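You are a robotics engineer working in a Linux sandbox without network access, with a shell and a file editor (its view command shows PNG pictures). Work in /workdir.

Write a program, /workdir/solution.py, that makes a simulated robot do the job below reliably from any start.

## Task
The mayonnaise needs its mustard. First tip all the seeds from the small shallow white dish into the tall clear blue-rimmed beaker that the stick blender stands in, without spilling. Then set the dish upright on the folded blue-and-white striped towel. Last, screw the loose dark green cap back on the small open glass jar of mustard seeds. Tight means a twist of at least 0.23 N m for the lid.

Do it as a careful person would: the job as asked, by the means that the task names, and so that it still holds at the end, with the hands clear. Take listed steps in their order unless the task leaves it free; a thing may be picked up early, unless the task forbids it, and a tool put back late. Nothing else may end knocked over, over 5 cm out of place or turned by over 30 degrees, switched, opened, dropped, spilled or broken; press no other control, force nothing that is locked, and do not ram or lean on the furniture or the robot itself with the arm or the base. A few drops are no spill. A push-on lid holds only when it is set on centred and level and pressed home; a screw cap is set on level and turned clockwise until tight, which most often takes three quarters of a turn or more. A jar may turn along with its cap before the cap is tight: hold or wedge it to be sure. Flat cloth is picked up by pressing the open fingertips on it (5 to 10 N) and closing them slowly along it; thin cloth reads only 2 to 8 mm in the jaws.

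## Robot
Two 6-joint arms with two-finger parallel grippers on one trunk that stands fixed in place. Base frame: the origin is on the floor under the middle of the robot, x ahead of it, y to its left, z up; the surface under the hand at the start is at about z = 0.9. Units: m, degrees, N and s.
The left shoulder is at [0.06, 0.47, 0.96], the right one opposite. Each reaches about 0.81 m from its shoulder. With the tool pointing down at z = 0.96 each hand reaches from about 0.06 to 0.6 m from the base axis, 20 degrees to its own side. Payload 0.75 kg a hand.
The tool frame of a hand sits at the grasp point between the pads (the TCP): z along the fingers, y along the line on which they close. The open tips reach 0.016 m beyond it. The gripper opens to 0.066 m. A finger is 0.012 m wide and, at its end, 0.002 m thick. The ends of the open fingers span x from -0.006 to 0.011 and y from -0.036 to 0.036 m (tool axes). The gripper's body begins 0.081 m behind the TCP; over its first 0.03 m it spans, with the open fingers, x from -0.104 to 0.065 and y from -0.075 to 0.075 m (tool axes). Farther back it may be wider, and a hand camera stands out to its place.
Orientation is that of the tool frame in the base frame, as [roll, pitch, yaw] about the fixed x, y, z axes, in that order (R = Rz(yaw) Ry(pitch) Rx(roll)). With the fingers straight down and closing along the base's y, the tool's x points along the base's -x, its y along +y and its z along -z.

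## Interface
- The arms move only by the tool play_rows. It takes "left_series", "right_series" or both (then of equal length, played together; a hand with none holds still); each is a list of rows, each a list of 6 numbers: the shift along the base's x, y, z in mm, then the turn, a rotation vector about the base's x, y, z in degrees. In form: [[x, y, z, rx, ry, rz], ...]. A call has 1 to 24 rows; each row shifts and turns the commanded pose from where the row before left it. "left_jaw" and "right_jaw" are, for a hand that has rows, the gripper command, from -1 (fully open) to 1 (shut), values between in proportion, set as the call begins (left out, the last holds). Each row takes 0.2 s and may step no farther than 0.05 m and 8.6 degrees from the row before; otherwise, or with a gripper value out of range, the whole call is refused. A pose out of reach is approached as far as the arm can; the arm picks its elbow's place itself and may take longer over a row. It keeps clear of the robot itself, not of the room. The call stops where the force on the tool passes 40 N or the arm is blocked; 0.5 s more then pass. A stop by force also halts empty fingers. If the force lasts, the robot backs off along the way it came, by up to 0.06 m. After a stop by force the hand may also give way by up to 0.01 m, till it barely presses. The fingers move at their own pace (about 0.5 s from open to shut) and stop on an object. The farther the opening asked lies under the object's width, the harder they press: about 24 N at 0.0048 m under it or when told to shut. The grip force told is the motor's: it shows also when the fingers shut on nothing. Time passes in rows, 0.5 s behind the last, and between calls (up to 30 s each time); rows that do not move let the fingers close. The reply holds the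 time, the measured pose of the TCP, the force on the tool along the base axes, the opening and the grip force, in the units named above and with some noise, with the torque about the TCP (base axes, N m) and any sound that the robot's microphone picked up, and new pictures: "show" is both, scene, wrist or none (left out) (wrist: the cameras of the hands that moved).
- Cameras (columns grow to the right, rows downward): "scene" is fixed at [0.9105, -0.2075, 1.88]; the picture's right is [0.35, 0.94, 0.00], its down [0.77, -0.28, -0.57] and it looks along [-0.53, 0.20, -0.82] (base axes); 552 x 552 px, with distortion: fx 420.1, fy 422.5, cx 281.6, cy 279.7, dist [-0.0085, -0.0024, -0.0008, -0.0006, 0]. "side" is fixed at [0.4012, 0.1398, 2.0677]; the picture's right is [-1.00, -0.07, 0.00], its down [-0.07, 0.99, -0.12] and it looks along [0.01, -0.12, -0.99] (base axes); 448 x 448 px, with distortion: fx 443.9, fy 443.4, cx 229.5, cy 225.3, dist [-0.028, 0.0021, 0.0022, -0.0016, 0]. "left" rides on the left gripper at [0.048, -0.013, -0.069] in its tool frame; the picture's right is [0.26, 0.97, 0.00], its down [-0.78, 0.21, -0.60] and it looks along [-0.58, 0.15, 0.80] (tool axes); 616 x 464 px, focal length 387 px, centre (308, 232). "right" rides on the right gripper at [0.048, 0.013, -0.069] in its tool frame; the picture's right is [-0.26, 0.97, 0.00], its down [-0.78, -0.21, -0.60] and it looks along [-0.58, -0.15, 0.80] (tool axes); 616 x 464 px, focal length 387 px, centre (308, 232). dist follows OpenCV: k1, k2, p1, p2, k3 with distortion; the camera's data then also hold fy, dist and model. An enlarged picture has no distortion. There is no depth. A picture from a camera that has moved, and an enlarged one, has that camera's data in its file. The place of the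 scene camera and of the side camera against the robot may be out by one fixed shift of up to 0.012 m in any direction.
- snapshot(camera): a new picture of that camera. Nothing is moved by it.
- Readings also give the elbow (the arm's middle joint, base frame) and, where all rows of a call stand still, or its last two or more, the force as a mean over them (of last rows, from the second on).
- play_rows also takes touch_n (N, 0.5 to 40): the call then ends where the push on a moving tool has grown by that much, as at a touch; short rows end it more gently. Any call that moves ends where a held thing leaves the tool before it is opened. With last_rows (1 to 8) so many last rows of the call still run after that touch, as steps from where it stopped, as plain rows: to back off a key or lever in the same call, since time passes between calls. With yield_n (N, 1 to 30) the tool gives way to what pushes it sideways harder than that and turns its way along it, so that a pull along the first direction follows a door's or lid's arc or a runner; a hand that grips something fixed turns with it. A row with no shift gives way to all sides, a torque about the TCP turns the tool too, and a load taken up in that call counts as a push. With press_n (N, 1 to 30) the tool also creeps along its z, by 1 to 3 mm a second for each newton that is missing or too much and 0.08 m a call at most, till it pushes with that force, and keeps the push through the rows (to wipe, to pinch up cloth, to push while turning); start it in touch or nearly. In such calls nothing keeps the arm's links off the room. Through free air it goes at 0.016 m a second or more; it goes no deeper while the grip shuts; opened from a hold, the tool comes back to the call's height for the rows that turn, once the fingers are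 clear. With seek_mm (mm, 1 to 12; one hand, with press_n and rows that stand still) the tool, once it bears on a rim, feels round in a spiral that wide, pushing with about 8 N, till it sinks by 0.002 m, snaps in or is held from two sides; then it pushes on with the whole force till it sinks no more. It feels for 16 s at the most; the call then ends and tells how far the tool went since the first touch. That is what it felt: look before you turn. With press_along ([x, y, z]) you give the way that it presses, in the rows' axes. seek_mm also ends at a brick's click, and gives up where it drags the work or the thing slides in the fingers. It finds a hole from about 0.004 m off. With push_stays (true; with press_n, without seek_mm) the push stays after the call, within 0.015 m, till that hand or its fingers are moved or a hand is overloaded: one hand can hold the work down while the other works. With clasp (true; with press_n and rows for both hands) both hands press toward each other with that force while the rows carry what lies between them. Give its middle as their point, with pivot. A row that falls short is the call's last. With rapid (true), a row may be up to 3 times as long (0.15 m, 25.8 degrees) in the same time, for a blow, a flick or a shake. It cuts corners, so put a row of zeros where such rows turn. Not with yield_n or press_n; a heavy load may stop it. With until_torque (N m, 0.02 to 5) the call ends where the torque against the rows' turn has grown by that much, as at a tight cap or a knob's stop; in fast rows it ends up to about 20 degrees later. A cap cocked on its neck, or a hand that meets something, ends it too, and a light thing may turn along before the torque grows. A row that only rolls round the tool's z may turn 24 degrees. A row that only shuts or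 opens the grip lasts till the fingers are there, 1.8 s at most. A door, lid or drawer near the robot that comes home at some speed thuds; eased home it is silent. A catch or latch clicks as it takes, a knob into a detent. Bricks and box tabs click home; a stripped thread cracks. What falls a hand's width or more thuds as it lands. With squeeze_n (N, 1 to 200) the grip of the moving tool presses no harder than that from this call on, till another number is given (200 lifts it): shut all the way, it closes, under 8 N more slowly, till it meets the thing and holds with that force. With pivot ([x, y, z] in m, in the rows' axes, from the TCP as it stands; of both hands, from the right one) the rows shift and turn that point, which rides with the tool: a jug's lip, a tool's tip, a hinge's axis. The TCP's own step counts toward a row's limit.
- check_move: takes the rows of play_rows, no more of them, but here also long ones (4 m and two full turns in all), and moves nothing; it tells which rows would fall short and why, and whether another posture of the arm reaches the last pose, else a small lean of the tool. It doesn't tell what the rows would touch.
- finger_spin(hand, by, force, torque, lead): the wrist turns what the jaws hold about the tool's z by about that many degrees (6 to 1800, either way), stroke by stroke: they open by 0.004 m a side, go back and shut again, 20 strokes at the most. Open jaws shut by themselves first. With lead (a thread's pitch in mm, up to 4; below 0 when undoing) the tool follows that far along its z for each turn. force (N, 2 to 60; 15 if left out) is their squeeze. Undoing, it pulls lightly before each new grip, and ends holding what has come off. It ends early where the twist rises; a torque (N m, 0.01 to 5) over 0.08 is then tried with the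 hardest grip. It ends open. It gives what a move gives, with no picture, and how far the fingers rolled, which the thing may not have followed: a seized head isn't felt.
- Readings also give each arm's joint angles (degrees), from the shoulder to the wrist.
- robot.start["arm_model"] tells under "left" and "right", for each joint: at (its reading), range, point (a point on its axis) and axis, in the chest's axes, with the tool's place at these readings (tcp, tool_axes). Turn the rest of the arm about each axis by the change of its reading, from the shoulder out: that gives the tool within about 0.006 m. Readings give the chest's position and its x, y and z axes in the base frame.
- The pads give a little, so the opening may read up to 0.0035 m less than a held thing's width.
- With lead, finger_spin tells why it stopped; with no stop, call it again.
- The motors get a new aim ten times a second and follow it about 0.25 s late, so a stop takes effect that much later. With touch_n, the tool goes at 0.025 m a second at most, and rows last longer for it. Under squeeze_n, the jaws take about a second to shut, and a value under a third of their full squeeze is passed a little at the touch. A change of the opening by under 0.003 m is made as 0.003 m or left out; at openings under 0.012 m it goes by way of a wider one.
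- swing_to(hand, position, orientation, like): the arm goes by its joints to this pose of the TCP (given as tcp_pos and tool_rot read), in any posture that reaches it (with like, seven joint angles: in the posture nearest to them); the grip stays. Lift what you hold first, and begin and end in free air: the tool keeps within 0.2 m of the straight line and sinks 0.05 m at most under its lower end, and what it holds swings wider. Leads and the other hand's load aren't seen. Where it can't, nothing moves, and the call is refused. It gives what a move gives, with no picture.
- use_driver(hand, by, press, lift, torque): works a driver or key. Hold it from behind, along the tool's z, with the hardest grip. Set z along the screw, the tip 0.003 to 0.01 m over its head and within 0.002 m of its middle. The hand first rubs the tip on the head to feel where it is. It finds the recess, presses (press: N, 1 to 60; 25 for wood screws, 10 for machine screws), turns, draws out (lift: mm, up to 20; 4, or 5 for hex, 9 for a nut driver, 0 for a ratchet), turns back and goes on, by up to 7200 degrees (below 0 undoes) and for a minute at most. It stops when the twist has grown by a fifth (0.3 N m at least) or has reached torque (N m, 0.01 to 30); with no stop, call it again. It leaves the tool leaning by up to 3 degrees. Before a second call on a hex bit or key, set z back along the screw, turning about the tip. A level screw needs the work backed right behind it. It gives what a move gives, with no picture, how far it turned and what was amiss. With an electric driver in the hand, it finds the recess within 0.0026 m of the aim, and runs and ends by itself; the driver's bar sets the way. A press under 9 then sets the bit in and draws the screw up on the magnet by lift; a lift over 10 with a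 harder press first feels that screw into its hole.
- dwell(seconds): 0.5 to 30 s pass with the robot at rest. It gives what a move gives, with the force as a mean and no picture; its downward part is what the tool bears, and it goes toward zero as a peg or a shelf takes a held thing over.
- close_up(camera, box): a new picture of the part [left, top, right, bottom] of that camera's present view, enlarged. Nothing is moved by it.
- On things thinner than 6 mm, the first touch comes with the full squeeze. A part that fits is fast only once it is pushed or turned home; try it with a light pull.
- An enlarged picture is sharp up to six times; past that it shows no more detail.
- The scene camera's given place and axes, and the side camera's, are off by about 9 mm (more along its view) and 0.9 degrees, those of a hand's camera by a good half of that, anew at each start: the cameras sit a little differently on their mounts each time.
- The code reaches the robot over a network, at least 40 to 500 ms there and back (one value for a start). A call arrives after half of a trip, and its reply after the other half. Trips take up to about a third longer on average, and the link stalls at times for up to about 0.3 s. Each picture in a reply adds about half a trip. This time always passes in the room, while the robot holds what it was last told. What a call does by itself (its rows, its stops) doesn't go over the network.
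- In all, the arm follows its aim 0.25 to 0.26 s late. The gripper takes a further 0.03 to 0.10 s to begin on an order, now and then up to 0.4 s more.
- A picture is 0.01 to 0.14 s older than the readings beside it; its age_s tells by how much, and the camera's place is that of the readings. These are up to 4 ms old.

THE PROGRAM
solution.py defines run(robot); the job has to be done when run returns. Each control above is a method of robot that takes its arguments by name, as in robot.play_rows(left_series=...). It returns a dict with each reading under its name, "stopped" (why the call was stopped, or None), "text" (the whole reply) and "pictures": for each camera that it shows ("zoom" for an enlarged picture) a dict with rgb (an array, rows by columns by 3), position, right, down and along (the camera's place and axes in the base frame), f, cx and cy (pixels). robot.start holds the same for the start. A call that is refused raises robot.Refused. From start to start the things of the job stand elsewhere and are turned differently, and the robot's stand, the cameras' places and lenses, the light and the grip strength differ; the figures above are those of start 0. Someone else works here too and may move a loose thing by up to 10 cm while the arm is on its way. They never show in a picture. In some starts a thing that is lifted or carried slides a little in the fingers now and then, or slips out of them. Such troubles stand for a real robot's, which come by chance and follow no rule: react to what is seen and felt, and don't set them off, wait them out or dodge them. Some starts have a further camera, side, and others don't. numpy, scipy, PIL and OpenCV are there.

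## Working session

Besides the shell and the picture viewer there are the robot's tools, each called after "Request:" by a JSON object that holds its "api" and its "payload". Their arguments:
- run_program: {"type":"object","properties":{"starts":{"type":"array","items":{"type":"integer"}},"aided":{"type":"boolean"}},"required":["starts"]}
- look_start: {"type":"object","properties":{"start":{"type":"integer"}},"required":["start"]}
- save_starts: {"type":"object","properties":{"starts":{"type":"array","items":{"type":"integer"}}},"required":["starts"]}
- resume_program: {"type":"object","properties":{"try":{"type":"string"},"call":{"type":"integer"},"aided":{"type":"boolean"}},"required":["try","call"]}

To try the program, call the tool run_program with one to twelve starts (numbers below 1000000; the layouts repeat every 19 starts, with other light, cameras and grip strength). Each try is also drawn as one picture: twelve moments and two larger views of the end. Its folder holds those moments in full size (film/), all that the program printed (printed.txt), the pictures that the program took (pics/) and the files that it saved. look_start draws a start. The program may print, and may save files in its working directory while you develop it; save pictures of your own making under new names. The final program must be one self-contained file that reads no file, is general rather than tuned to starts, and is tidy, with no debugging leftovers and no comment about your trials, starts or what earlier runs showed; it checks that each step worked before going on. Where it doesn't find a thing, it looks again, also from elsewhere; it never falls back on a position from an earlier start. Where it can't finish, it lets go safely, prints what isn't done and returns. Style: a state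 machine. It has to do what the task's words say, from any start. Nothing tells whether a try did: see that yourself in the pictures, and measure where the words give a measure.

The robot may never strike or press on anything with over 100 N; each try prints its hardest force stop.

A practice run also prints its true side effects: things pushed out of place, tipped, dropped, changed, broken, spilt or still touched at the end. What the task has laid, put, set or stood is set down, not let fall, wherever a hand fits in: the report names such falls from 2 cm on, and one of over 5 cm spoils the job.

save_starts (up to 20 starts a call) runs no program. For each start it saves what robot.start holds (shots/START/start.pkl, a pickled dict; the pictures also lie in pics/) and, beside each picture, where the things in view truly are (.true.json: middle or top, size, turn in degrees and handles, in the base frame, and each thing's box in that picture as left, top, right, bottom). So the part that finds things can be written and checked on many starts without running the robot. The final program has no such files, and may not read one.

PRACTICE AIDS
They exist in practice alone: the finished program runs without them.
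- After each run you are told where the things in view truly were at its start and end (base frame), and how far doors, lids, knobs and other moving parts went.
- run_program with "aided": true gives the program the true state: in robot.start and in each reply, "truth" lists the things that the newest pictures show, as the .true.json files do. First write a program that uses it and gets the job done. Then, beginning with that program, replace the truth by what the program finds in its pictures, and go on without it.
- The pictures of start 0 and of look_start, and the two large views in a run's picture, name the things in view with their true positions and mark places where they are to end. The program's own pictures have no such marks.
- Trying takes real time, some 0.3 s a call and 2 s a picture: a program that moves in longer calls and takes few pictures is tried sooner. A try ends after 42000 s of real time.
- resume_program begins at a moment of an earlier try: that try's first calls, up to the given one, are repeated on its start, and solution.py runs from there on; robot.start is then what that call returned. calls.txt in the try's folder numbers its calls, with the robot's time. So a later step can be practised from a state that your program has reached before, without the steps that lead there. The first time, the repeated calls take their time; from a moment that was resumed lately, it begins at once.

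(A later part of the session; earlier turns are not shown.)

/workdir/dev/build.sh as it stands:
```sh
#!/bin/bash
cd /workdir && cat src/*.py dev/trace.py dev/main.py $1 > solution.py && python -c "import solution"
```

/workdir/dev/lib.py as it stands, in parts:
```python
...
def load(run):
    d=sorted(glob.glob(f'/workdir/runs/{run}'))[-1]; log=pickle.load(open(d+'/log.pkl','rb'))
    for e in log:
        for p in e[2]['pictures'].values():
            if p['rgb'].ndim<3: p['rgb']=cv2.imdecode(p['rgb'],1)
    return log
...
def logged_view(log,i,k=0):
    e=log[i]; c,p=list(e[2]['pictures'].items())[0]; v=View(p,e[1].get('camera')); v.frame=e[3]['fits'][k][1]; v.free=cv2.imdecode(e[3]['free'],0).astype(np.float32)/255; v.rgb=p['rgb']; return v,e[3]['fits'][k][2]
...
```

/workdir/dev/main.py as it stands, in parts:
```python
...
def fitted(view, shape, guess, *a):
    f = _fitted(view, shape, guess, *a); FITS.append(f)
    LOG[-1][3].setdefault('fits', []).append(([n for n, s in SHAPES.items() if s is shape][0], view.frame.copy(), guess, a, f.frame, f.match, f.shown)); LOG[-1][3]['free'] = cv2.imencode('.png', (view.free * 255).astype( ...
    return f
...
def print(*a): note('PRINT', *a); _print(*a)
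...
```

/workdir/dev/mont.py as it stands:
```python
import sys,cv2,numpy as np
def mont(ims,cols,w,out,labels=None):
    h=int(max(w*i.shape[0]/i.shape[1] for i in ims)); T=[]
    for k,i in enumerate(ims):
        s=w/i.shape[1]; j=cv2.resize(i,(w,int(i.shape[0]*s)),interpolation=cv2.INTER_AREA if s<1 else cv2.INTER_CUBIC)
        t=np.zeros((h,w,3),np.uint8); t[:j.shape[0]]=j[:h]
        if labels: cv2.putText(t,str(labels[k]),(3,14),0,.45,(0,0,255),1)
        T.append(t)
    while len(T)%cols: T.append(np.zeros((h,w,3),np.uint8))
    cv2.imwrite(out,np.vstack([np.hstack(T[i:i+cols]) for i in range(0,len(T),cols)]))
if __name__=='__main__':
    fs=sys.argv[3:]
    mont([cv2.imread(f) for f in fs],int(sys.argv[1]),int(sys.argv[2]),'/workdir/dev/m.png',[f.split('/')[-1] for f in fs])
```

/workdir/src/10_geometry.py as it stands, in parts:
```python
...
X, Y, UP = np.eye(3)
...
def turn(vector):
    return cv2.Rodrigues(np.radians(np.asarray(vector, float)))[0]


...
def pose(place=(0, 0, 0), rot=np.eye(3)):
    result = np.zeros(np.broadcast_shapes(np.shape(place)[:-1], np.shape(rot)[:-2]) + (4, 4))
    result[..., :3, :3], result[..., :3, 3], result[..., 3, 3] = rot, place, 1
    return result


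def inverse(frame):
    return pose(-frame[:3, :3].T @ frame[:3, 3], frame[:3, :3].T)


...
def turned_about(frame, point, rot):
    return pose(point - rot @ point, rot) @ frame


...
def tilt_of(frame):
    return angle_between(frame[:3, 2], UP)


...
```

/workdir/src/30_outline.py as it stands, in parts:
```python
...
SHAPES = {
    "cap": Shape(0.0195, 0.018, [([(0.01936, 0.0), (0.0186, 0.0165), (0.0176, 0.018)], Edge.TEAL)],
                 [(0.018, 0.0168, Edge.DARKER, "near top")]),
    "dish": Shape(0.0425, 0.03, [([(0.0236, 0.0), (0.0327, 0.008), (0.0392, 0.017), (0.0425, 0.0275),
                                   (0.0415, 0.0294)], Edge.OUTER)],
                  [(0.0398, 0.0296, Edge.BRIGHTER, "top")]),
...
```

```bash
cd /workdir && python - <<'E' 2>&1 | tail
exec(open('/workdir/dev/lib.py').read())
log=load('028_start16')
for i in (546,552,561,567,117):
    v,taken=logged_view(log,i); pinch=log[i][3]['fits'][0][3][0]
    print(i,[(round(f.match,2),round(tilt_of(inverse(taken)@f.frame))) for t in (5,62,45) for f in [fitted(v,SHAPES['dish'],turned_about(taken @ pose(-0.003 * UP), pinch[:3, 3], turn(t * taken[:3, 1])),.012,8.)]])
E
dev/build.sh && echo built; cat dev/n.sh; df -h /workdir | tail -1
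```

```text
546 [(np.float64(0.45), 7), (np.float64(0.94), 75), (np.float64(0.38), 49)]
552 [(np.float64(0.38), 10), (np.float64(0.91), 75), (np.float64(0.95), 64)]
561 [(np.float64(0.39), 11), (np.float64(0.94), 74), (np.float64(0.66), 55)]
567 [(np.float64(0.42), 11), (np.float64(0.96), 65), (np.float64(0.58), 53)]
117 [(np.float64(0.32), 5), (np.float64(0.89), 76), (np.float64(0.96), 57)]
built
#!/bin/bash
# n.sh run [from [to]] : notes without the routine sightings
sed -n "/${2:-SURVEY}/,/${3:-XXXX}/p" /workdir/runs/$1/notes.txt | grep -v "^\[[0-9]*\] \(see.*chi [0-9]*$\|  no\|mount\)" | cut -c1-${W:-190}
/dev/vda        252G  8.5G   73G  11% /
```

Request:
{"api": "run_program", "payload": {"starts": [49,50,51,52,53,54,55,56,57,58]}}

```text
start 49: the program ran to its end; ended at 353 s after 225 calls; force stops 0; side effects: none; picture: runs/029_start49/film.png
truly, at the start (base frame, m): dish of mustard seeds middle [0.48, 0.1, 0.915], turned 5.0 degrees; blending beaker middle [0.643, 0.278, 0.977], turned -90.0 degrees; folded tea towel middle [0.466, -0.151, 0.908], turned 6.0 degrees; mustard seed jar middle [0.342, 0.075, 0.95], turned -120.0 degrees; lid middle [0.42, 0.25, 0.909], turned -90.0 degrees; top drawer middle [0.479, 0.365, 0.78], slid to 0.0 (shut 0.0, open 0.475); blender turbo key middle [0.695, 0.296, 1.203], slid to -0.0 (shut 0.0, open 0.002); blender shaft middle [0.67, 0.287, 1.0], turned -70.0 degrees; pestle middle [0.63, -0.62, 0.919], turned -10.0 degrees; blender on key middle [0.701, 0.298, 1.227], slid to -0.0 (shut 0.0, open 0.002); stick blender middle [0.719, 0.304, 1.171], turned -70.0 degrees
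truly, at the end (base frame, m): dish of mustard seeds middle [0.461, -0.143, 0.932], turned -30.0 degrees; blending beaker middle [0.643, 0.278, 0.977], turned -90.0 degrees; folded tea towel middle [0.466, -0.151, 0.908], turned 6.0 degrees; mustard seed jar middle [0.339, 0.074, 0.95], turned -127.0 degrees; lid middle [0.339, 0.074, 0.995], turned 114.0 degrees; blender turbo key middle [0.696, 0.296, 1.203], slid to -0.0 (shut 0.0, open 0.002); top drawer middle [0.479, 0.365, 0.78], slid to 0.0 (shut 0.0, open 0.475); blender on key middle [0.701, 0.298, 1.227], slid to -0.0 (shut 0.0, open 0.002); blender shaft middle [0.67, 0.287, 1.0], turned -70.0 degrees; stick blender middle [0.719, 0.304, 1.171], turned -70.0 degrees; pestle middle [0.63, -0.62, 0.919], turned -10.0 degrees
truly, parts that move: top drawer slides from 0 (shut) to 475 (open) mm: 0 at the start, 0 to 0 on the way, 0 at the end; blender turbo key slides from 0 (shut) to 2 (open) mm: -0 at the start, -0 to -0 on the way, -0 at the end; blender on key slides from 0 (shut) to 2 (open) mm: -0 at the start, -0 to -0 on the way, -0 at the end; speed dial turns from 0 (shut) to 160 (open) degrees: 0 at the start, 0 to 0 on the way, 0 at the end; socket switch turns from -9 (shut) to 9 (open) degrees: 9 at the start, 9 to 9 on the way, 9 at the end; second drawer slides from 0 (shut) to 475 (open) mm: 0 at the start, 0 to 0 on the way, 0 at the end; double base unit drawer slides from 0 (shut) to 475 (open) mm: 0 at the start, 0 to 0 on the way, 0 at the end; third drawer slides from 0 (shut) to 475 (open) mm: 0 at the start, 0 to 0 on the way, 0 at the end
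The cap is tightened with 0.37 N m after 268 degrees.
Done: tipping all the seeds into the beaker.
Done: setting the dish on the towel.
Done: screwing the cap tight.

start 50: the program ran to its end; ended at 511 s after 302 calls; force stops 0; side effects: none; picture: runs/029_start50/film.png
truly, at the start (base frame, m): dish of mustard seeds middle [0.478, 0.093, 0.915], turned -140.0 degrees; blending beaker middle [0.643, 0.228, 0.977], turned -90.0 degrees; folded tea towel middle [0.372, -0.177, 0.908], turned 160.0 degrees; mustard seed jar middle [0.41, -0.01, 0.95], turned 12.0 degrees; lid middle [0.42, 0.2, 0.909], turned -90.0 degrees; double base unit drawer middle [0.478, -0.337, 0.778], slid to 0.0 (shut 0.0, open 0.475); top drawer middle [0.479, 0.315, 0.78], slid to 0.0 (shut 0.0, open 0.475)
truly, at the end (base frame, m): dish of mustard seeds middle [0.39, -0.224, 0.932], turned -117.0 degrees; blending beaker middle [0.643, 0.228, 0.977], turned -90.0 degrees; folded tea towel middle [0.389, -0.222, 0.908], turned 171.0 degrees; mustard seed jar middle [0.413, -0.006, 0.95], turned 12.0 degrees; double base unit drawer middle [0.478, -0.337, 0.778], slid to 0.0 (shut 0.0, open 0.475)
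truly, parts that move: double base unit drawer slides from 0 (shut) to 475 (open) mm: 0 at the start, 0 to 0 on the way, 0 at the end; top drawer slides from 0 (shut) to 475 (open) mm: 0 at the start, 0 to 0 on the way, 0 at the end; blender turbo key slides from 0 (shut) to 2 (open) mm: -0 at the start, -0 to -0 on the way, -0 at the end; blender on key slides from 0 (shut) to 2 (open) mm: -0 at the start, -0 to -0 on the way, -0 at the end; speed dial turns from 0 (shut) to 160 (open) degrees: 0 at the start, 0 to 0 on the way, 0 at the end; socket switch turns from -9 (shut) to 9 (open) degrees: 9 at the start, 9 to 9 on the way, 9 at the end; second drawer slides from 0 (shut) to 475 (open) mm: 0 at the start, 0 to 0 on the way, 0 at the end; third drawer slides from 0 (shut) to 475 (open) mm: 0 at the start, 0 to 0 on the way, 0 at the end
SIGHT_NECK: the left hand has no room over the jar
The cap is tightened with 0.36 N m after 261 degrees.
Done: tipping all the seeds into the beaker.
Done: setting the dish on the towel.
Done: screwing the cap tight.

start 51: the program ran to its end; ended at 508 s after 306 calls; force stops 0; side effects: none; picture: runs/029_start51/film.png
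truly, at the start (base frame, m): dish of mustard seeds middle [0.477, 0.125, 0.915], turned -180.0 degrees; blending beaker middle [0.643, 0.228, 0.977], turned -90.0 degrees; folded tea towel middle [0.339, -0.244, 0.908], turned 174.0 degrees; mustard seed jar middle [0.362, -0.004, 0.95], turned -80.0 degrees; lid middle [0.42, 0.2, 0.909], turned -90.0 degrees; double base unit drawer middle [0.478, -0.337, 0.778], slid to 0.0 (shut 0.0, open 0.475); top drawer middle [0.479, 0.315, 0.78], slid to 0.0 (shut 0.0, open 0.475)
truly, at the end (base frame, m): dish of mustard seeds middle [0.344, -0.236, 0.932], turned 143.0 degrees; blending beaker middle [0.643, 0.228, 0.977], turned -90.0 degrees; folded tea towel middle [0.341, -0.243, 0.908], turned 174.0 degrees; mustard seed jar middle [0.364, 0.0, 0.95], turned -76.0 degrees; double base unit drawer middle [0.478, -0.337, 0.778], slid to 0.0 (shut 0.0, open 0.475)
truly, parts that move: double base unit drawer slides from 0 (shut) to 475 (open) mm: 0 at the start, 0 to 0 on the way, 0 at the end; top drawer slides from 0 (shut) to 475 (open) mm: 0 at the start, 0 to 0 on the way, 0 at the end; blender turbo key slides from 0 (shut) to 2 (open) mm: -0 at the start, -0 to -0 on the way, -0 at the end; blender on key slides from 0 (shut) to 2 (open) mm: -0 at the start, -0 to -0 on the way, -0 at the end; speed dial turns from 0 (shut) to 160 (open) degrees: 0 at the start, 0 to 0 on the way, 0 at the end; socket switch turns from -9 (shut) to 9 (open) degrees: 9 at the start, 9 to 9 on the way, 9 at the end; second drawer slides from 0 (shut) to 475 (open) mm: 0 at the start, 0 to 0 on the way, 0 at the end; third drawer slides from 0 (shut) to 475 (open) mm: 0 at the start, 0 to 0 on the way, 0 at the end
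The cap is tightened with 0.37 N m after 277 degrees.
Done: tipping all the seeds into the beaker.
Done: setting the dish on the towel.
Done: screwing the cap tight.

start 52: the program ran to its end; ended at 461 s after 233 calls; force stops 0; side effects: none; picture: runs/029_start52/film.png
truly, at the start (base frame, m): dish of mustard seeds middle [0.499, 0.083, 0.915], turned 133.0 degrees; blending beaker middle [0.643, 0.228, 0.977], turned -90.0 degrees; folded tea towel middle [0.411, -0.206, 0.908], turned -94.0 degrees; mustard seed jar middle [0.355, 0.121, 0.95], turned -142.0 degrees; lid middle [0.42, 0.2, 0.909], turned -90.0 degrees; double base unit drawer middle [0.478, -0.337, 0.778], slid to 0.0 (shut 0.0, open 0.475); top drawer middle [0.479, 0.315, 0.78], slid to 0.0 (shut 0.0, open 0.475)
truly, at the end (base frame, m): dish of mustard seeds middle [0.411, -0.202, 0.932], turned -155.0 degrees; blending beaker middle [0.643, 0.228, 0.977], turned -90.0 degrees; folded tea towel middle [0.411, -0.206, 0.908], turned -94.0 degrees; mustard seed jar middle [0.354, 0.122, 0.95], turned -140.0 degrees; lid middle [0.354, 0.122, 0.995], turned 89.0 degrees; top drawer middle [0.479, 0.315, 0.78], slid to 0.0 (shut 0.0, open 0.475)
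truly, parts that move: double base unit drawer slides from 0 (shut) to 475 (open) mm: 0 at the start, 0 to 0 on the way, 0 at the end; top drawer slides from 0 (shut) to 475 (open) mm: 0 at the start, 0 to 0 on the way, 0 at the end; blender turbo key slides from 0 (shut) to 2 (open) mm: -0 at the start, -0 to -0 on the way, -0 at the end; blender on key slides from 0 (shut) to 2 (open) mm: -0 at the start, -0 to -0 on the way, -0 at the end; speed dial turns from 0 (shut) to 160 (open) degrees: 0 at the start, 0 to 0 on the way, 0 at the end; socket switch turns from -9 (shut) to 9 (open) degrees: 9 at the start, 9 to 9 on the way, 9 at the end; second drawer slides from 0 (shut) to 475 (open) mm: 0 at the start, 0 to 0 on the way, 0 at the end; third drawer slides from 0 (shut) to 475 (open) mm: 0 at the start, 0 to 0 on the way, 0 at the end
The cap is tightened with 0.41 N m after 262 degrees.
Done: tipping all the seeds into the beaker.
Done: setting the dish on the towel.
Done: screwing the cap tight.

start 53: the program ran to its end; ended at 356 s after 209 calls; force stops 0; side effects: none; picture: runs/029_start53/film.png
truly, at the start (base frame, m): dish of mustard seeds middle [0.452, 0.158, 0.915], turned -171.0 degrees; blending beaker middle [0.643, 0.278, 0.977], turned -90.0 degrees; folded tea towel middle [0.341, -0.114, 0.908], turned -62.0 degrees; mustard seed jar middle [0.357, 0.16, 0.95], turned 128.0 degrees; lid middle [0.42, 0.25, 0.909], turned -90.0 degrees; top drawer middle [0.479, 0.365, 0.78], slid to 0.0 (shut 0.0, open 0.475); blender turbo key middle [0.695, 0.296, 1.203], slid to -0.0 (shut 0.0, open 0.002); blender shaft middle [0.67, 0.287, 1.0], turned -70.0 degrees; blender on key middle [0.701, 0.298, 1.227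], slid to -0.0 (shut 0.0, open 0.002); stick blender middle [0.719, 0.304, 1.171], turned -70.0 degrees; pestle middle [0.63, -0.62, 0.919], turned -10.0 degrees
truly, at the end (base frame, m): dish of mustard seeds middle [0.334, -0.109, 0.932], turned -143.0 degrees; blending beaker middle [0.643, 0.278, 0.977], turned -90.0 degrees; folded tea towel middle [0.341, -0.114, 0.908], turned -62.0 degrees; mustard seed jar middle [0.357, 0.159, 0.95], turned 131.0 degrees; lid middle [0.362, 0.161, 1.001], turned 142.0 degrees; blender turbo key middle [0.695, 0.296, 1.203], slid to -0.0 (shut 0.0, open 0.002); top drawer middle [0.479, 0.365, 0.78], slid to 0.0 (shut 0.0, open 0.475); blender shaft middle [0.67, 0.287, 1.0], turned -70.0 degrees; blender on key middle [0.701, 0.298, 1.227], slid to -0.0 (shut 0.0, open 0.002); stick blender middle [0.719, 0.304, 1.171], turned -70.0 degrees; pestle middle [0.63, -0.62, 0.919], turned -10.0 degrees
truly, parts that move: top drawer slides from 0 (shut) to 475 (open) mm: 0 at the start, 0 to 0 on the way, 0 at the end; blender turbo key slides from 0 (shut) to 2 (open) mm: -0 at the start, -0 to -0 on the way, -0 at the end; blender on key slides from 0 (shut) to 2 (open) mm: -0 at the start, -0 to -0 on the way, -0 at the end; speed dial turns from 0 (shut) to 160 (open) degrees: 0 at the start, 0 to 0 on the way, 0 at the end; socket switch turns from -9 (shut) to 9 (open) degrees: 9 at the start, 9 to 9 on the way, 9 at the end; second drawer slides from 0 (shut) to 475 (open) mm: 0 at the start, 0 to 0 on the way, 0 at the end; double base unit drawer slides from 0 (shut) to 475 (open) mm: 0 at the start, 0 to 0 on the way, 0 at the end; third drawer slides from 0 (shut) to 475 (open) mm: 0 at the start, 0 to 0 on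 the way, 0 at the end
The cap is tightened with 0.45 N m after 246 degrees.
Done: tipping all the seeds into the beaker.
Done: setting the dish on the towel.
Done: screwing the cap tight.

start 54: the program ran to its end; ended at 374 s after 238 calls; force stops 0; side effects: none; picture: runs/029_start54/film.png
truly, at the start (base frame, m): dish of mustard seeds middle [0.5, 0.07, 0.915], turned -90.0 degrees; blending beaker middle [0.643, 0.228, 0.977], turned -90.0 degrees; folded tea towel middle [0.333, -0.101, 0.908], turned 21.0 degrees; mustard seed jar middle [0.318, 0.101, 0.95], turned 132.0 degrees; lid middle [0.42, 0.2, 0.909], turned -90.0 degrees; double base unit drawer middle [0.478, -0.337, 0.778], slid to 0.0 (shut 0.0, open 0.475); top drawer middle [0.479, 0.315, 0.78], slid to 0.0 (shut 0.0, open 0.475)
truly, at the end (base frame, m): dish of mustard seeds middle [0.329, -0.102, 0.932], turned -104.0 degrees; blending beaker middle [0.643, 0.228, 0.977], turned -90.0 degrees; folded tea towel middle [0.333, -0.101, 0.908], turned 21.0 degrees; mustard seed jar middle [0.317, 0.103, 0.95], turned 132.0 degrees; lid middle [0.317, 0.103, 0.995], turned 120.0 degrees; double base unit drawer middle [0.478, -0.337, 0.778], slid to 0.0 (shut 0.0, open 0.475)
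truly, parts that move: double base unit drawer slides from 0 (shut) to 475 (open) mm: 0 at the start, 0 to 0 on the way, 0 at the end; top drawer slides from 0 (shut) to 475 (open) mm: 0 at the start, 0 to 0 on the way, 0 at the end; blender turbo key slides from 0 (shut) to 2 (open) mm: -0 at the start, -0 to -0 on the way, -0 at the end; blender on key slides from 0 (shut) to 2 (open) mm: -0 at the start, -0 to -0 on the way, -0 at the end; speed dial turns from 0 (shut) to 160 (open) degrees: 0 at the start, 0 to 0 on the way, 0 at the end; socket switch turns from -9 (shut) to 9 (open) degrees: 9 at the start, 9 to 9 on the way, 9 at the end; second drawer slides from 0 (shut) to 475 (open) mm: 0 at the start, 0 to 0 on the way, 0 at the end; third drawer slides from 0 (shut) to 475 (open) mm: 0 at the start, 0 to 0 on the way, 0 at the end
The cap is tightened with 0.37 N m after 262 degrees.
Done: tipping all the seeds into the beaker.
Done: setting the dish on the towel.
Done: screwing the cap tight.

start 55: the program ran to its end; ended at 352 s after 190 calls; force stops 0; side effects: none; picture: runs/029_start55/film.png
truly, at the start (base frame, m): dish of mustard seeds middle [0.43, 0.161, 0.915], turned 15.0 degrees; blending beaker middle [0.643, 0.278, 0.977], turned -90.0 degrees; folded tea towel middle [0.349, -0.068, 0.908], turned -135.0 degrees; mustard seed jar middle [0.293, 0.157, 0.95], turned 101.0 degrees; lid middle [0.42, 0.25, 0.909], turned -90.0 degrees; top drawer middle [0.479, 0.365, 0.78], slid to 0.0 (shut 0.0, open 0.475); blender turbo key middle [0.695, 0.296, 1.203], slid to -0.0 (shut 0.0, open 0.002); blender shaft middle [0.67, 0.287, 1.0], turned -70.0 degrees; blender on key middle [0.701, 0.298, 1.227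], slid to -0.0 (shut 0.0, open 0.002); pestle middle [0.63, -0.62, 0.919], turned -10.0 degrees; stick blender middle [0.719, 0.304, 1.171], turned -70.0 degrees
truly, at the end (base frame, m): dish of mustard seeds middle [0.347, -0.068, 0.932], turned 52.0 degrees; blending beaker middle [0.643, 0.278, 0.977], turned -90.0 degrees; folded tea towel middle [0.349, -0.068, 0.908], turned -135.0 degrees; mustard seed jar middle [0.291, 0.158, 0.95], turned 101.0 degrees; lid middle [0.291, 0.158, 0.995], turned 108.0 degrees; blender turbo key middle [0.695, 0.296, 1.203], slid to -0.0 (shut 0.0, open 0.002); top drawer middle [0.479, 0.365, 0.78], slid to 0.0 (shut 0.0, open 0.475); blender on key middle [0.701, 0.298, 1.227], slid to -0.0 (shut 0.0, open 0.002); blender shaft middle [0.67, 0.287, 1.0], turned -70.0 degrees; stick blender middle [0.719, 0.304, 1.171], turned -70.0 degrees
truly, parts that move: top drawer slides from 0 (shut) to 475 (open) mm: 0 at the start, 0 to 0 on the way, 0 at the end; blender turbo key slides from 0 (shut) to 2 (open) mm: -0 at the start, -0 to -0 on the way, -0 at the end; blender on key slides from 0 (shut) to 2 (open) mm: -0 at the start, -0 to -0 on the way, -0 at the end; speed dial turns from 0 (shut) to 160 (open) degrees: 0 at the start, 0 to 0 on the way, 0 at the end; socket switch turns from -9 (shut) to 9 (open) degrees: 9 at the start, 9 to 9 on the way, 9 at the end; second drawer slides from 0 (shut) to 475 (open) mm: 0 at the start, 0 to 0 on the way, 0 at the end; double base unit drawer slides from 0 (shut) to 475 (open) mm: 0 at the start, 0 to 0 on the way, 0 at the end; third drawer slides from 0 (shut) to 475 (open) mm: 0 at the start, 0 to 0 on the way, 0 at the end
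The cap is tightened with 0.40 N m after 263 degrees.
Done: tipping all the seeds into the beaker.
Done: setting the dish on the towel.
Done: screwing the cap tight.

start 56: the program ran to its end; ended at 459 s after 262 calls; force stops 0; side effects: none; picture: runs/029_start56/film.png
truly, at the start (base frame, m): dish of mustard seeds middle [0.464, 0.104, 0.915], turned 76.0 degrees; blending beaker middle [0.643, 0.278, 0.977], turned -90.0 degrees; folded tea towel middle [0.365, -0.128, 0.908], turned 20.0 degrees; mustard seed jar middle [0.368, 0.138, 0.95], turned 143.0 degrees; lid middle [0.42, 0.25, 0.909], turned -90.0 degrees; top drawer middle [0.479, 0.365, 0.78], slid to 0.0 (shut 0.0, open 0.475); blender turbo key middle [0.695, 0.296, 1.203], slid to -0.0 (shut 0.0, open 0.002); blender shaft middle [0.67, 0.287, 1.0], turned -70.0 degrees; pestle middle [0.63, -0.62, 0.919], turned -10.0 degrees; blender on key middle [0.701, 0.298, 1.227], slid to -0.0 (shut 0.0, open 0.002); stick blender middle [0.719, 0.304, 1.171], turned -70.0 degrees
truly, at the end (base frame, m): dish of mustard seeds middle [0.364, -0.124, 0.932], turned 111.0 degrees; blending beaker middle [0.643, 0.278, 0.977], turned -90.0 degrees; folded tea towel middle [0.365, -0.128, 0.908], turned 20.0 degrees; mustard seed jar middle [0.368, 0.139, 0.95], turned 141.0 degrees; lid middle [0.368, 0.139, 0.995], turned 108.0 degrees; blender turbo key middle [0.695, 0.296, 1.203], slid to -0.0 (shut 0.0, open 0.002); top drawer middle [0.479, 0.365, 0.78], slid to 0.0 (shut 0.0, open 0.475); blender on key middle [0.701, 0.298, 1.227], slid to -0.0 (shut 0.0, open 0.002); blender shaft middle [0.67, 0.287, 1.0], turned -70.0 degrees; stick blender middle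 [0.719, 0.304, 1.171], turned -70.0 degrees; pestle middle [0.63, -0.62, 0.919], turned -10.0 degrees
truly, parts that move: top drawer slides from 0 (shut) to 475 (open) mm: 0 at the start, 0 to 0 on the way, 0 at the end; blender turbo key slides from 0 (shut) to 2 (open) mm: -0 at the start, -0 to -0 on the way, -0 at the end; blender on key slides from 0 (shut) to 2 (open) mm: -0 at the start, -0 to -0 on the way, -0 at the end; speed dial turns from 0 (shut) to 160 (open) degrees: 0 at the start, 0 to 0 on the way, 0 at the end; socket switch turns from -9 (shut) to 9 (open) degrees: 9 at the start, 9 to 9 on the way, 9 at the end; second drawer slides from 0 (shut) to 475 (open) mm: 0 at the start, 0 to 0 on the way, 0 at the end; double base unit drawer slides from 0 (shut) to 475 (open) mm: 0 at the start, 0 to 0 on the way, 0 at the end
The cap is tightened with 0.38 N m after 263 degrees.
Done: tipping all the seeds into the beaker.
Done: setting the dish on the towel.
Done: screwing the cap tight.

start 57: the program ran to its end; ended at 394 s after 245 calls; force stops 0; side effects: none; picture: runs/029_start57/film.png
truly, at the start (base frame, m): dish of mustard seeds middle [0.485, 0.097, 0.915], turned 118.0 degrees; blending beaker middle [0.643, 0.228, 0.977], turned -90.0 degrees; folded tea towel middle [0.444, -0.195, 0.908], turned 80.0 degrees; mustard seed jar middle [0.314, 0.012, 0.95], turned 101.0 degrees; lid middle [0.42, 0.2, 0.909], turned -90.0 degrees; double base unit drawer middle [0.478, -0.337, 0.778], slid to 0.0 (shut 0.0, open 0.475); top drawer middle [0.479, 0.315, 0.78], slid to 0.0 (shut 0.0, open 0.475)
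truly, at the end (base frame, m): dish of mustard seeds middle [0.439, -0.194, 0.932], turned 76.0 degrees; blending beaker middle [0.643, 0.228, 0.977], turned -90.0 degrees; folded tea towel middle [0.444, -0.195, 0.908], turned 80.0 degrees; mustard seed jar middle [0.315, 0.013, 0.95], turned 102.0 degrees; double base unit drawer middle [0.478, -0.337, 0.778], slid to 0.0 (shut 0.0, open 0.475)
truly, parts that move: double base unit drawer slides from 0 (shut) to 475 (open) mm: 0 at the start, 0 to 0 on the way, 0 at the end; top drawer slides from 0 (shut) to 475 (open) mm: 0 at the start, 0 to 0 on the way, 0 at the end; blender turbo key slides from 0 (shut) to 2 (open) mm: -0 at the start, -0 to -0 on the way, -0 at the end; blender on key slides from 0 (shut) to 2 (open) mm: -0 at the start, -0 to -0 on the way, -0 at the end; speed dial turns from 0 (shut) to 160 (open) degrees: 0 at the start, 0 to 0 on the way, 0 at the end; socket switch turns from -9 (shut) to 9 (open) degrees: 9 at the start, 9 to 9 on the way, 9 at the end; second drawer slides from 0 (shut) to 475 (open) mm: 0 at the start, 0 to 0 on the way, 0 at the end; third drawer slides from 0 (shut) to 475 (open) mm: 0 at the start, 0 to 0 on the way, 0 at the end
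The cap is tightened with 0.36 N m after 272 degrees.
Done: tipping all the seeds into the beaker.
Done: setting the dish on the towel.
Done: screwing the cap tight.

start 58: the program ran to its end; ended at 428 s after 275 calls; force stops 0; side effects: none; picture: runs/029_start58/film.png
truly, at the start (base frame, m): dish of mustard seeds middle [0.455, 0.104, 0.915], turned 178.0 degrees; blending beaker middle [0.643, 0.228, 0.977], turned -90.0 degrees; folded tea towel middle [0.482, -0.12, 0.908], turned -8.0 degrees; mustard seed jar middle [0.288, 0.015, 0.95], turned -153.0 degrees; lid middle [0.42, 0.2, 0.909], turned -90.0 degrees
truly, at the end (base frame, m): dish of mustard seeds middle [0.485, -0.109, 0.932], turned 96.0 degrees; blending beaker middle [0.643, 0.228, 0.977], turned -90.0 degrees; folded tea towel middle [0.482, -0.12, 0.908], turned -8.0 degrees; mustard seed jar middle [0.29, 0.018, 0.95], turned -158.0 degrees
truly, parts that move: blender turbo key slides from 0 (shut) to 2 (open) mm: -0 at the start, -0 to -0 on the way, -0 at the end; blender on key slides from 0 (shut) to 2 (open) mm: -0 at the start, -0 to -0 on the way, -0 at the end; speed dial turns from 0 (shut) to 160 (open) degrees: 0 at the start, 0 to 0 on the way, 0 at the end; socket switch turns from -9 (shut) to 9 (open) degrees: 9 at the start, 9 to 9 on the way, 9 at the end; double base unit drawer slides from 0 (shut) to 475 (open) mm: 0 at the start, 0 to 0 on the way, 0 at the end; top drawer slides from 0 (shut) to 475 (open) mm: 0 at the start, 0 to 0 on the way, 0 at the end; second drawer slides from 0 (shut) to 475 (open) mm: 0 at the start, 0 to 0 on the way, 0 at the end
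The cap is tightened with 0.37 N m after 263 degrees.
Done: tipping all the seeds into the beaker.
Done: setting the dish on the towel.
Done: screwing the cap tight.
```

```bash
cd /workdir; ls; ls tries 2>/dev/null | tail -15; dev/n.sh 029_start53 SIGHT_NECK | head -80
```

```text
__pycache__
dev
pics
runs
shots
solution.py
src
start0
[104] ===== SIGHT_NECK t 171.200
[110] not on jar m0.67 s1.00 [ 4.4  1.5 76.4] tilt 1.9 turned 0 
[116] neck [0.3584 0.1621 0.9002] counter 0.9000 m0.90 s0.59 [ 0.3  0.1 -0.5] m0.64 s0.66 [0.2 1.  0. ] m0.83 s0.53 [1.  0.9 3.5]
[116] twist 0.06
[116] ===== GRIP_CAP t 188.600
[121] line up cap
[129] held cap m1.00 s0.78 w38.1 F33 [ 2.3  0.1 19.7] [0.422 0.248 0.935] tilt 1 | 
[129] ===== CARRY_CAP t 209.900
[132] held cap m1.00 s0.77 w38.1 F33 [ 2.2  0.1 19.9] [0.353 0.16  1.025] tilt 0 | 
[132] ===== CENTRE_CAP t 217.700
[136] cap at [  0.5  -1.  103.2] m0.99 tilt 0 in hand [ 2.1  0.1 20. ] 
[137] mouth [-0.4 -2.2] clear 0.53 jar m0.92 s0.30 [0.2 0.3] z 0.8993
[141] cap at [  0.5  -1.5 104.6] m1.00 tilt 0 in hand [ 2.1  0.1 19.9] 
[142] mouth [ 0.4 -1.8] clear 0.52 jar m0.90 s0.31 [0.2 0.3] z 0.8992
[144] cap at [  0.9  -0.  103.7] m1.00 tilt 0 in hand [ 2.1  0.1 19.9] 
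[145] mouth [-0.8 -1.8] clear 0.22 jar m0.86 s0.33 [0.5 0.6] z 0.9035
[149] cap at [  1.1   1.6 103.9] m1.00 tilt 0 in hand [ 2.1  0.1 20. ] 
[150] mouth [0.8 1.8] clear 0.48 jar m0.92 s0.30 [0.3 0.5] z 0.8993
[150] ===== SEAT_CAP t 239.300
[152] cap at [-0.3 -0.9 95.3] m0.98 tilt 0 in hand [ 2.1  0.1 20. ] 
[154] cap at [ 0.3  0.3 88.4] m0.97 tilt 1 in hand [ 2.2  0.1 20.1] 
[154] ===== SCREW_CAP t 245.200
[157] on jar m0.95 s0.99 [ 0.2 -0.1 88.5] tilt 0.8 turned 0 
[166] ===== SCREW_CAP t 270.900
[169] on jar m0.94 s1.00 [-0.5  0.3 88.4] tilt 0.9 turned 120 
[176] ===== SCREW_CAP t 296.600
[179] on jar m0.94 s0.92 [ 4.2  2.1 91.5] tilt 1.3 turned 240 
[184] STOPPED play_rows stopped in row 3 (left hand): the torque grew by the amount asked; the commanded pose is now the measured one
[184] ===== TIGHTEN_CAP t 313.000
[187] on jar m0.92 s1.00 [ 0.5 -0.5 91.8] tilt 1.5 turned 242 
[192] twist 0.19 0.45 0.53
[194] PRINT The cap is tightened with 0.45 N m after 246 degrees.
[196] ===== RELEASE_JAR t 334.100
[200] ===== PARK t 344.400
[206] PRINT Done: tipping all the seeds into the beaker.
[206] PRINT Done: setting the dish on the towel.
[206] PRINT Done: screwing the cap tight.
[209] END
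```

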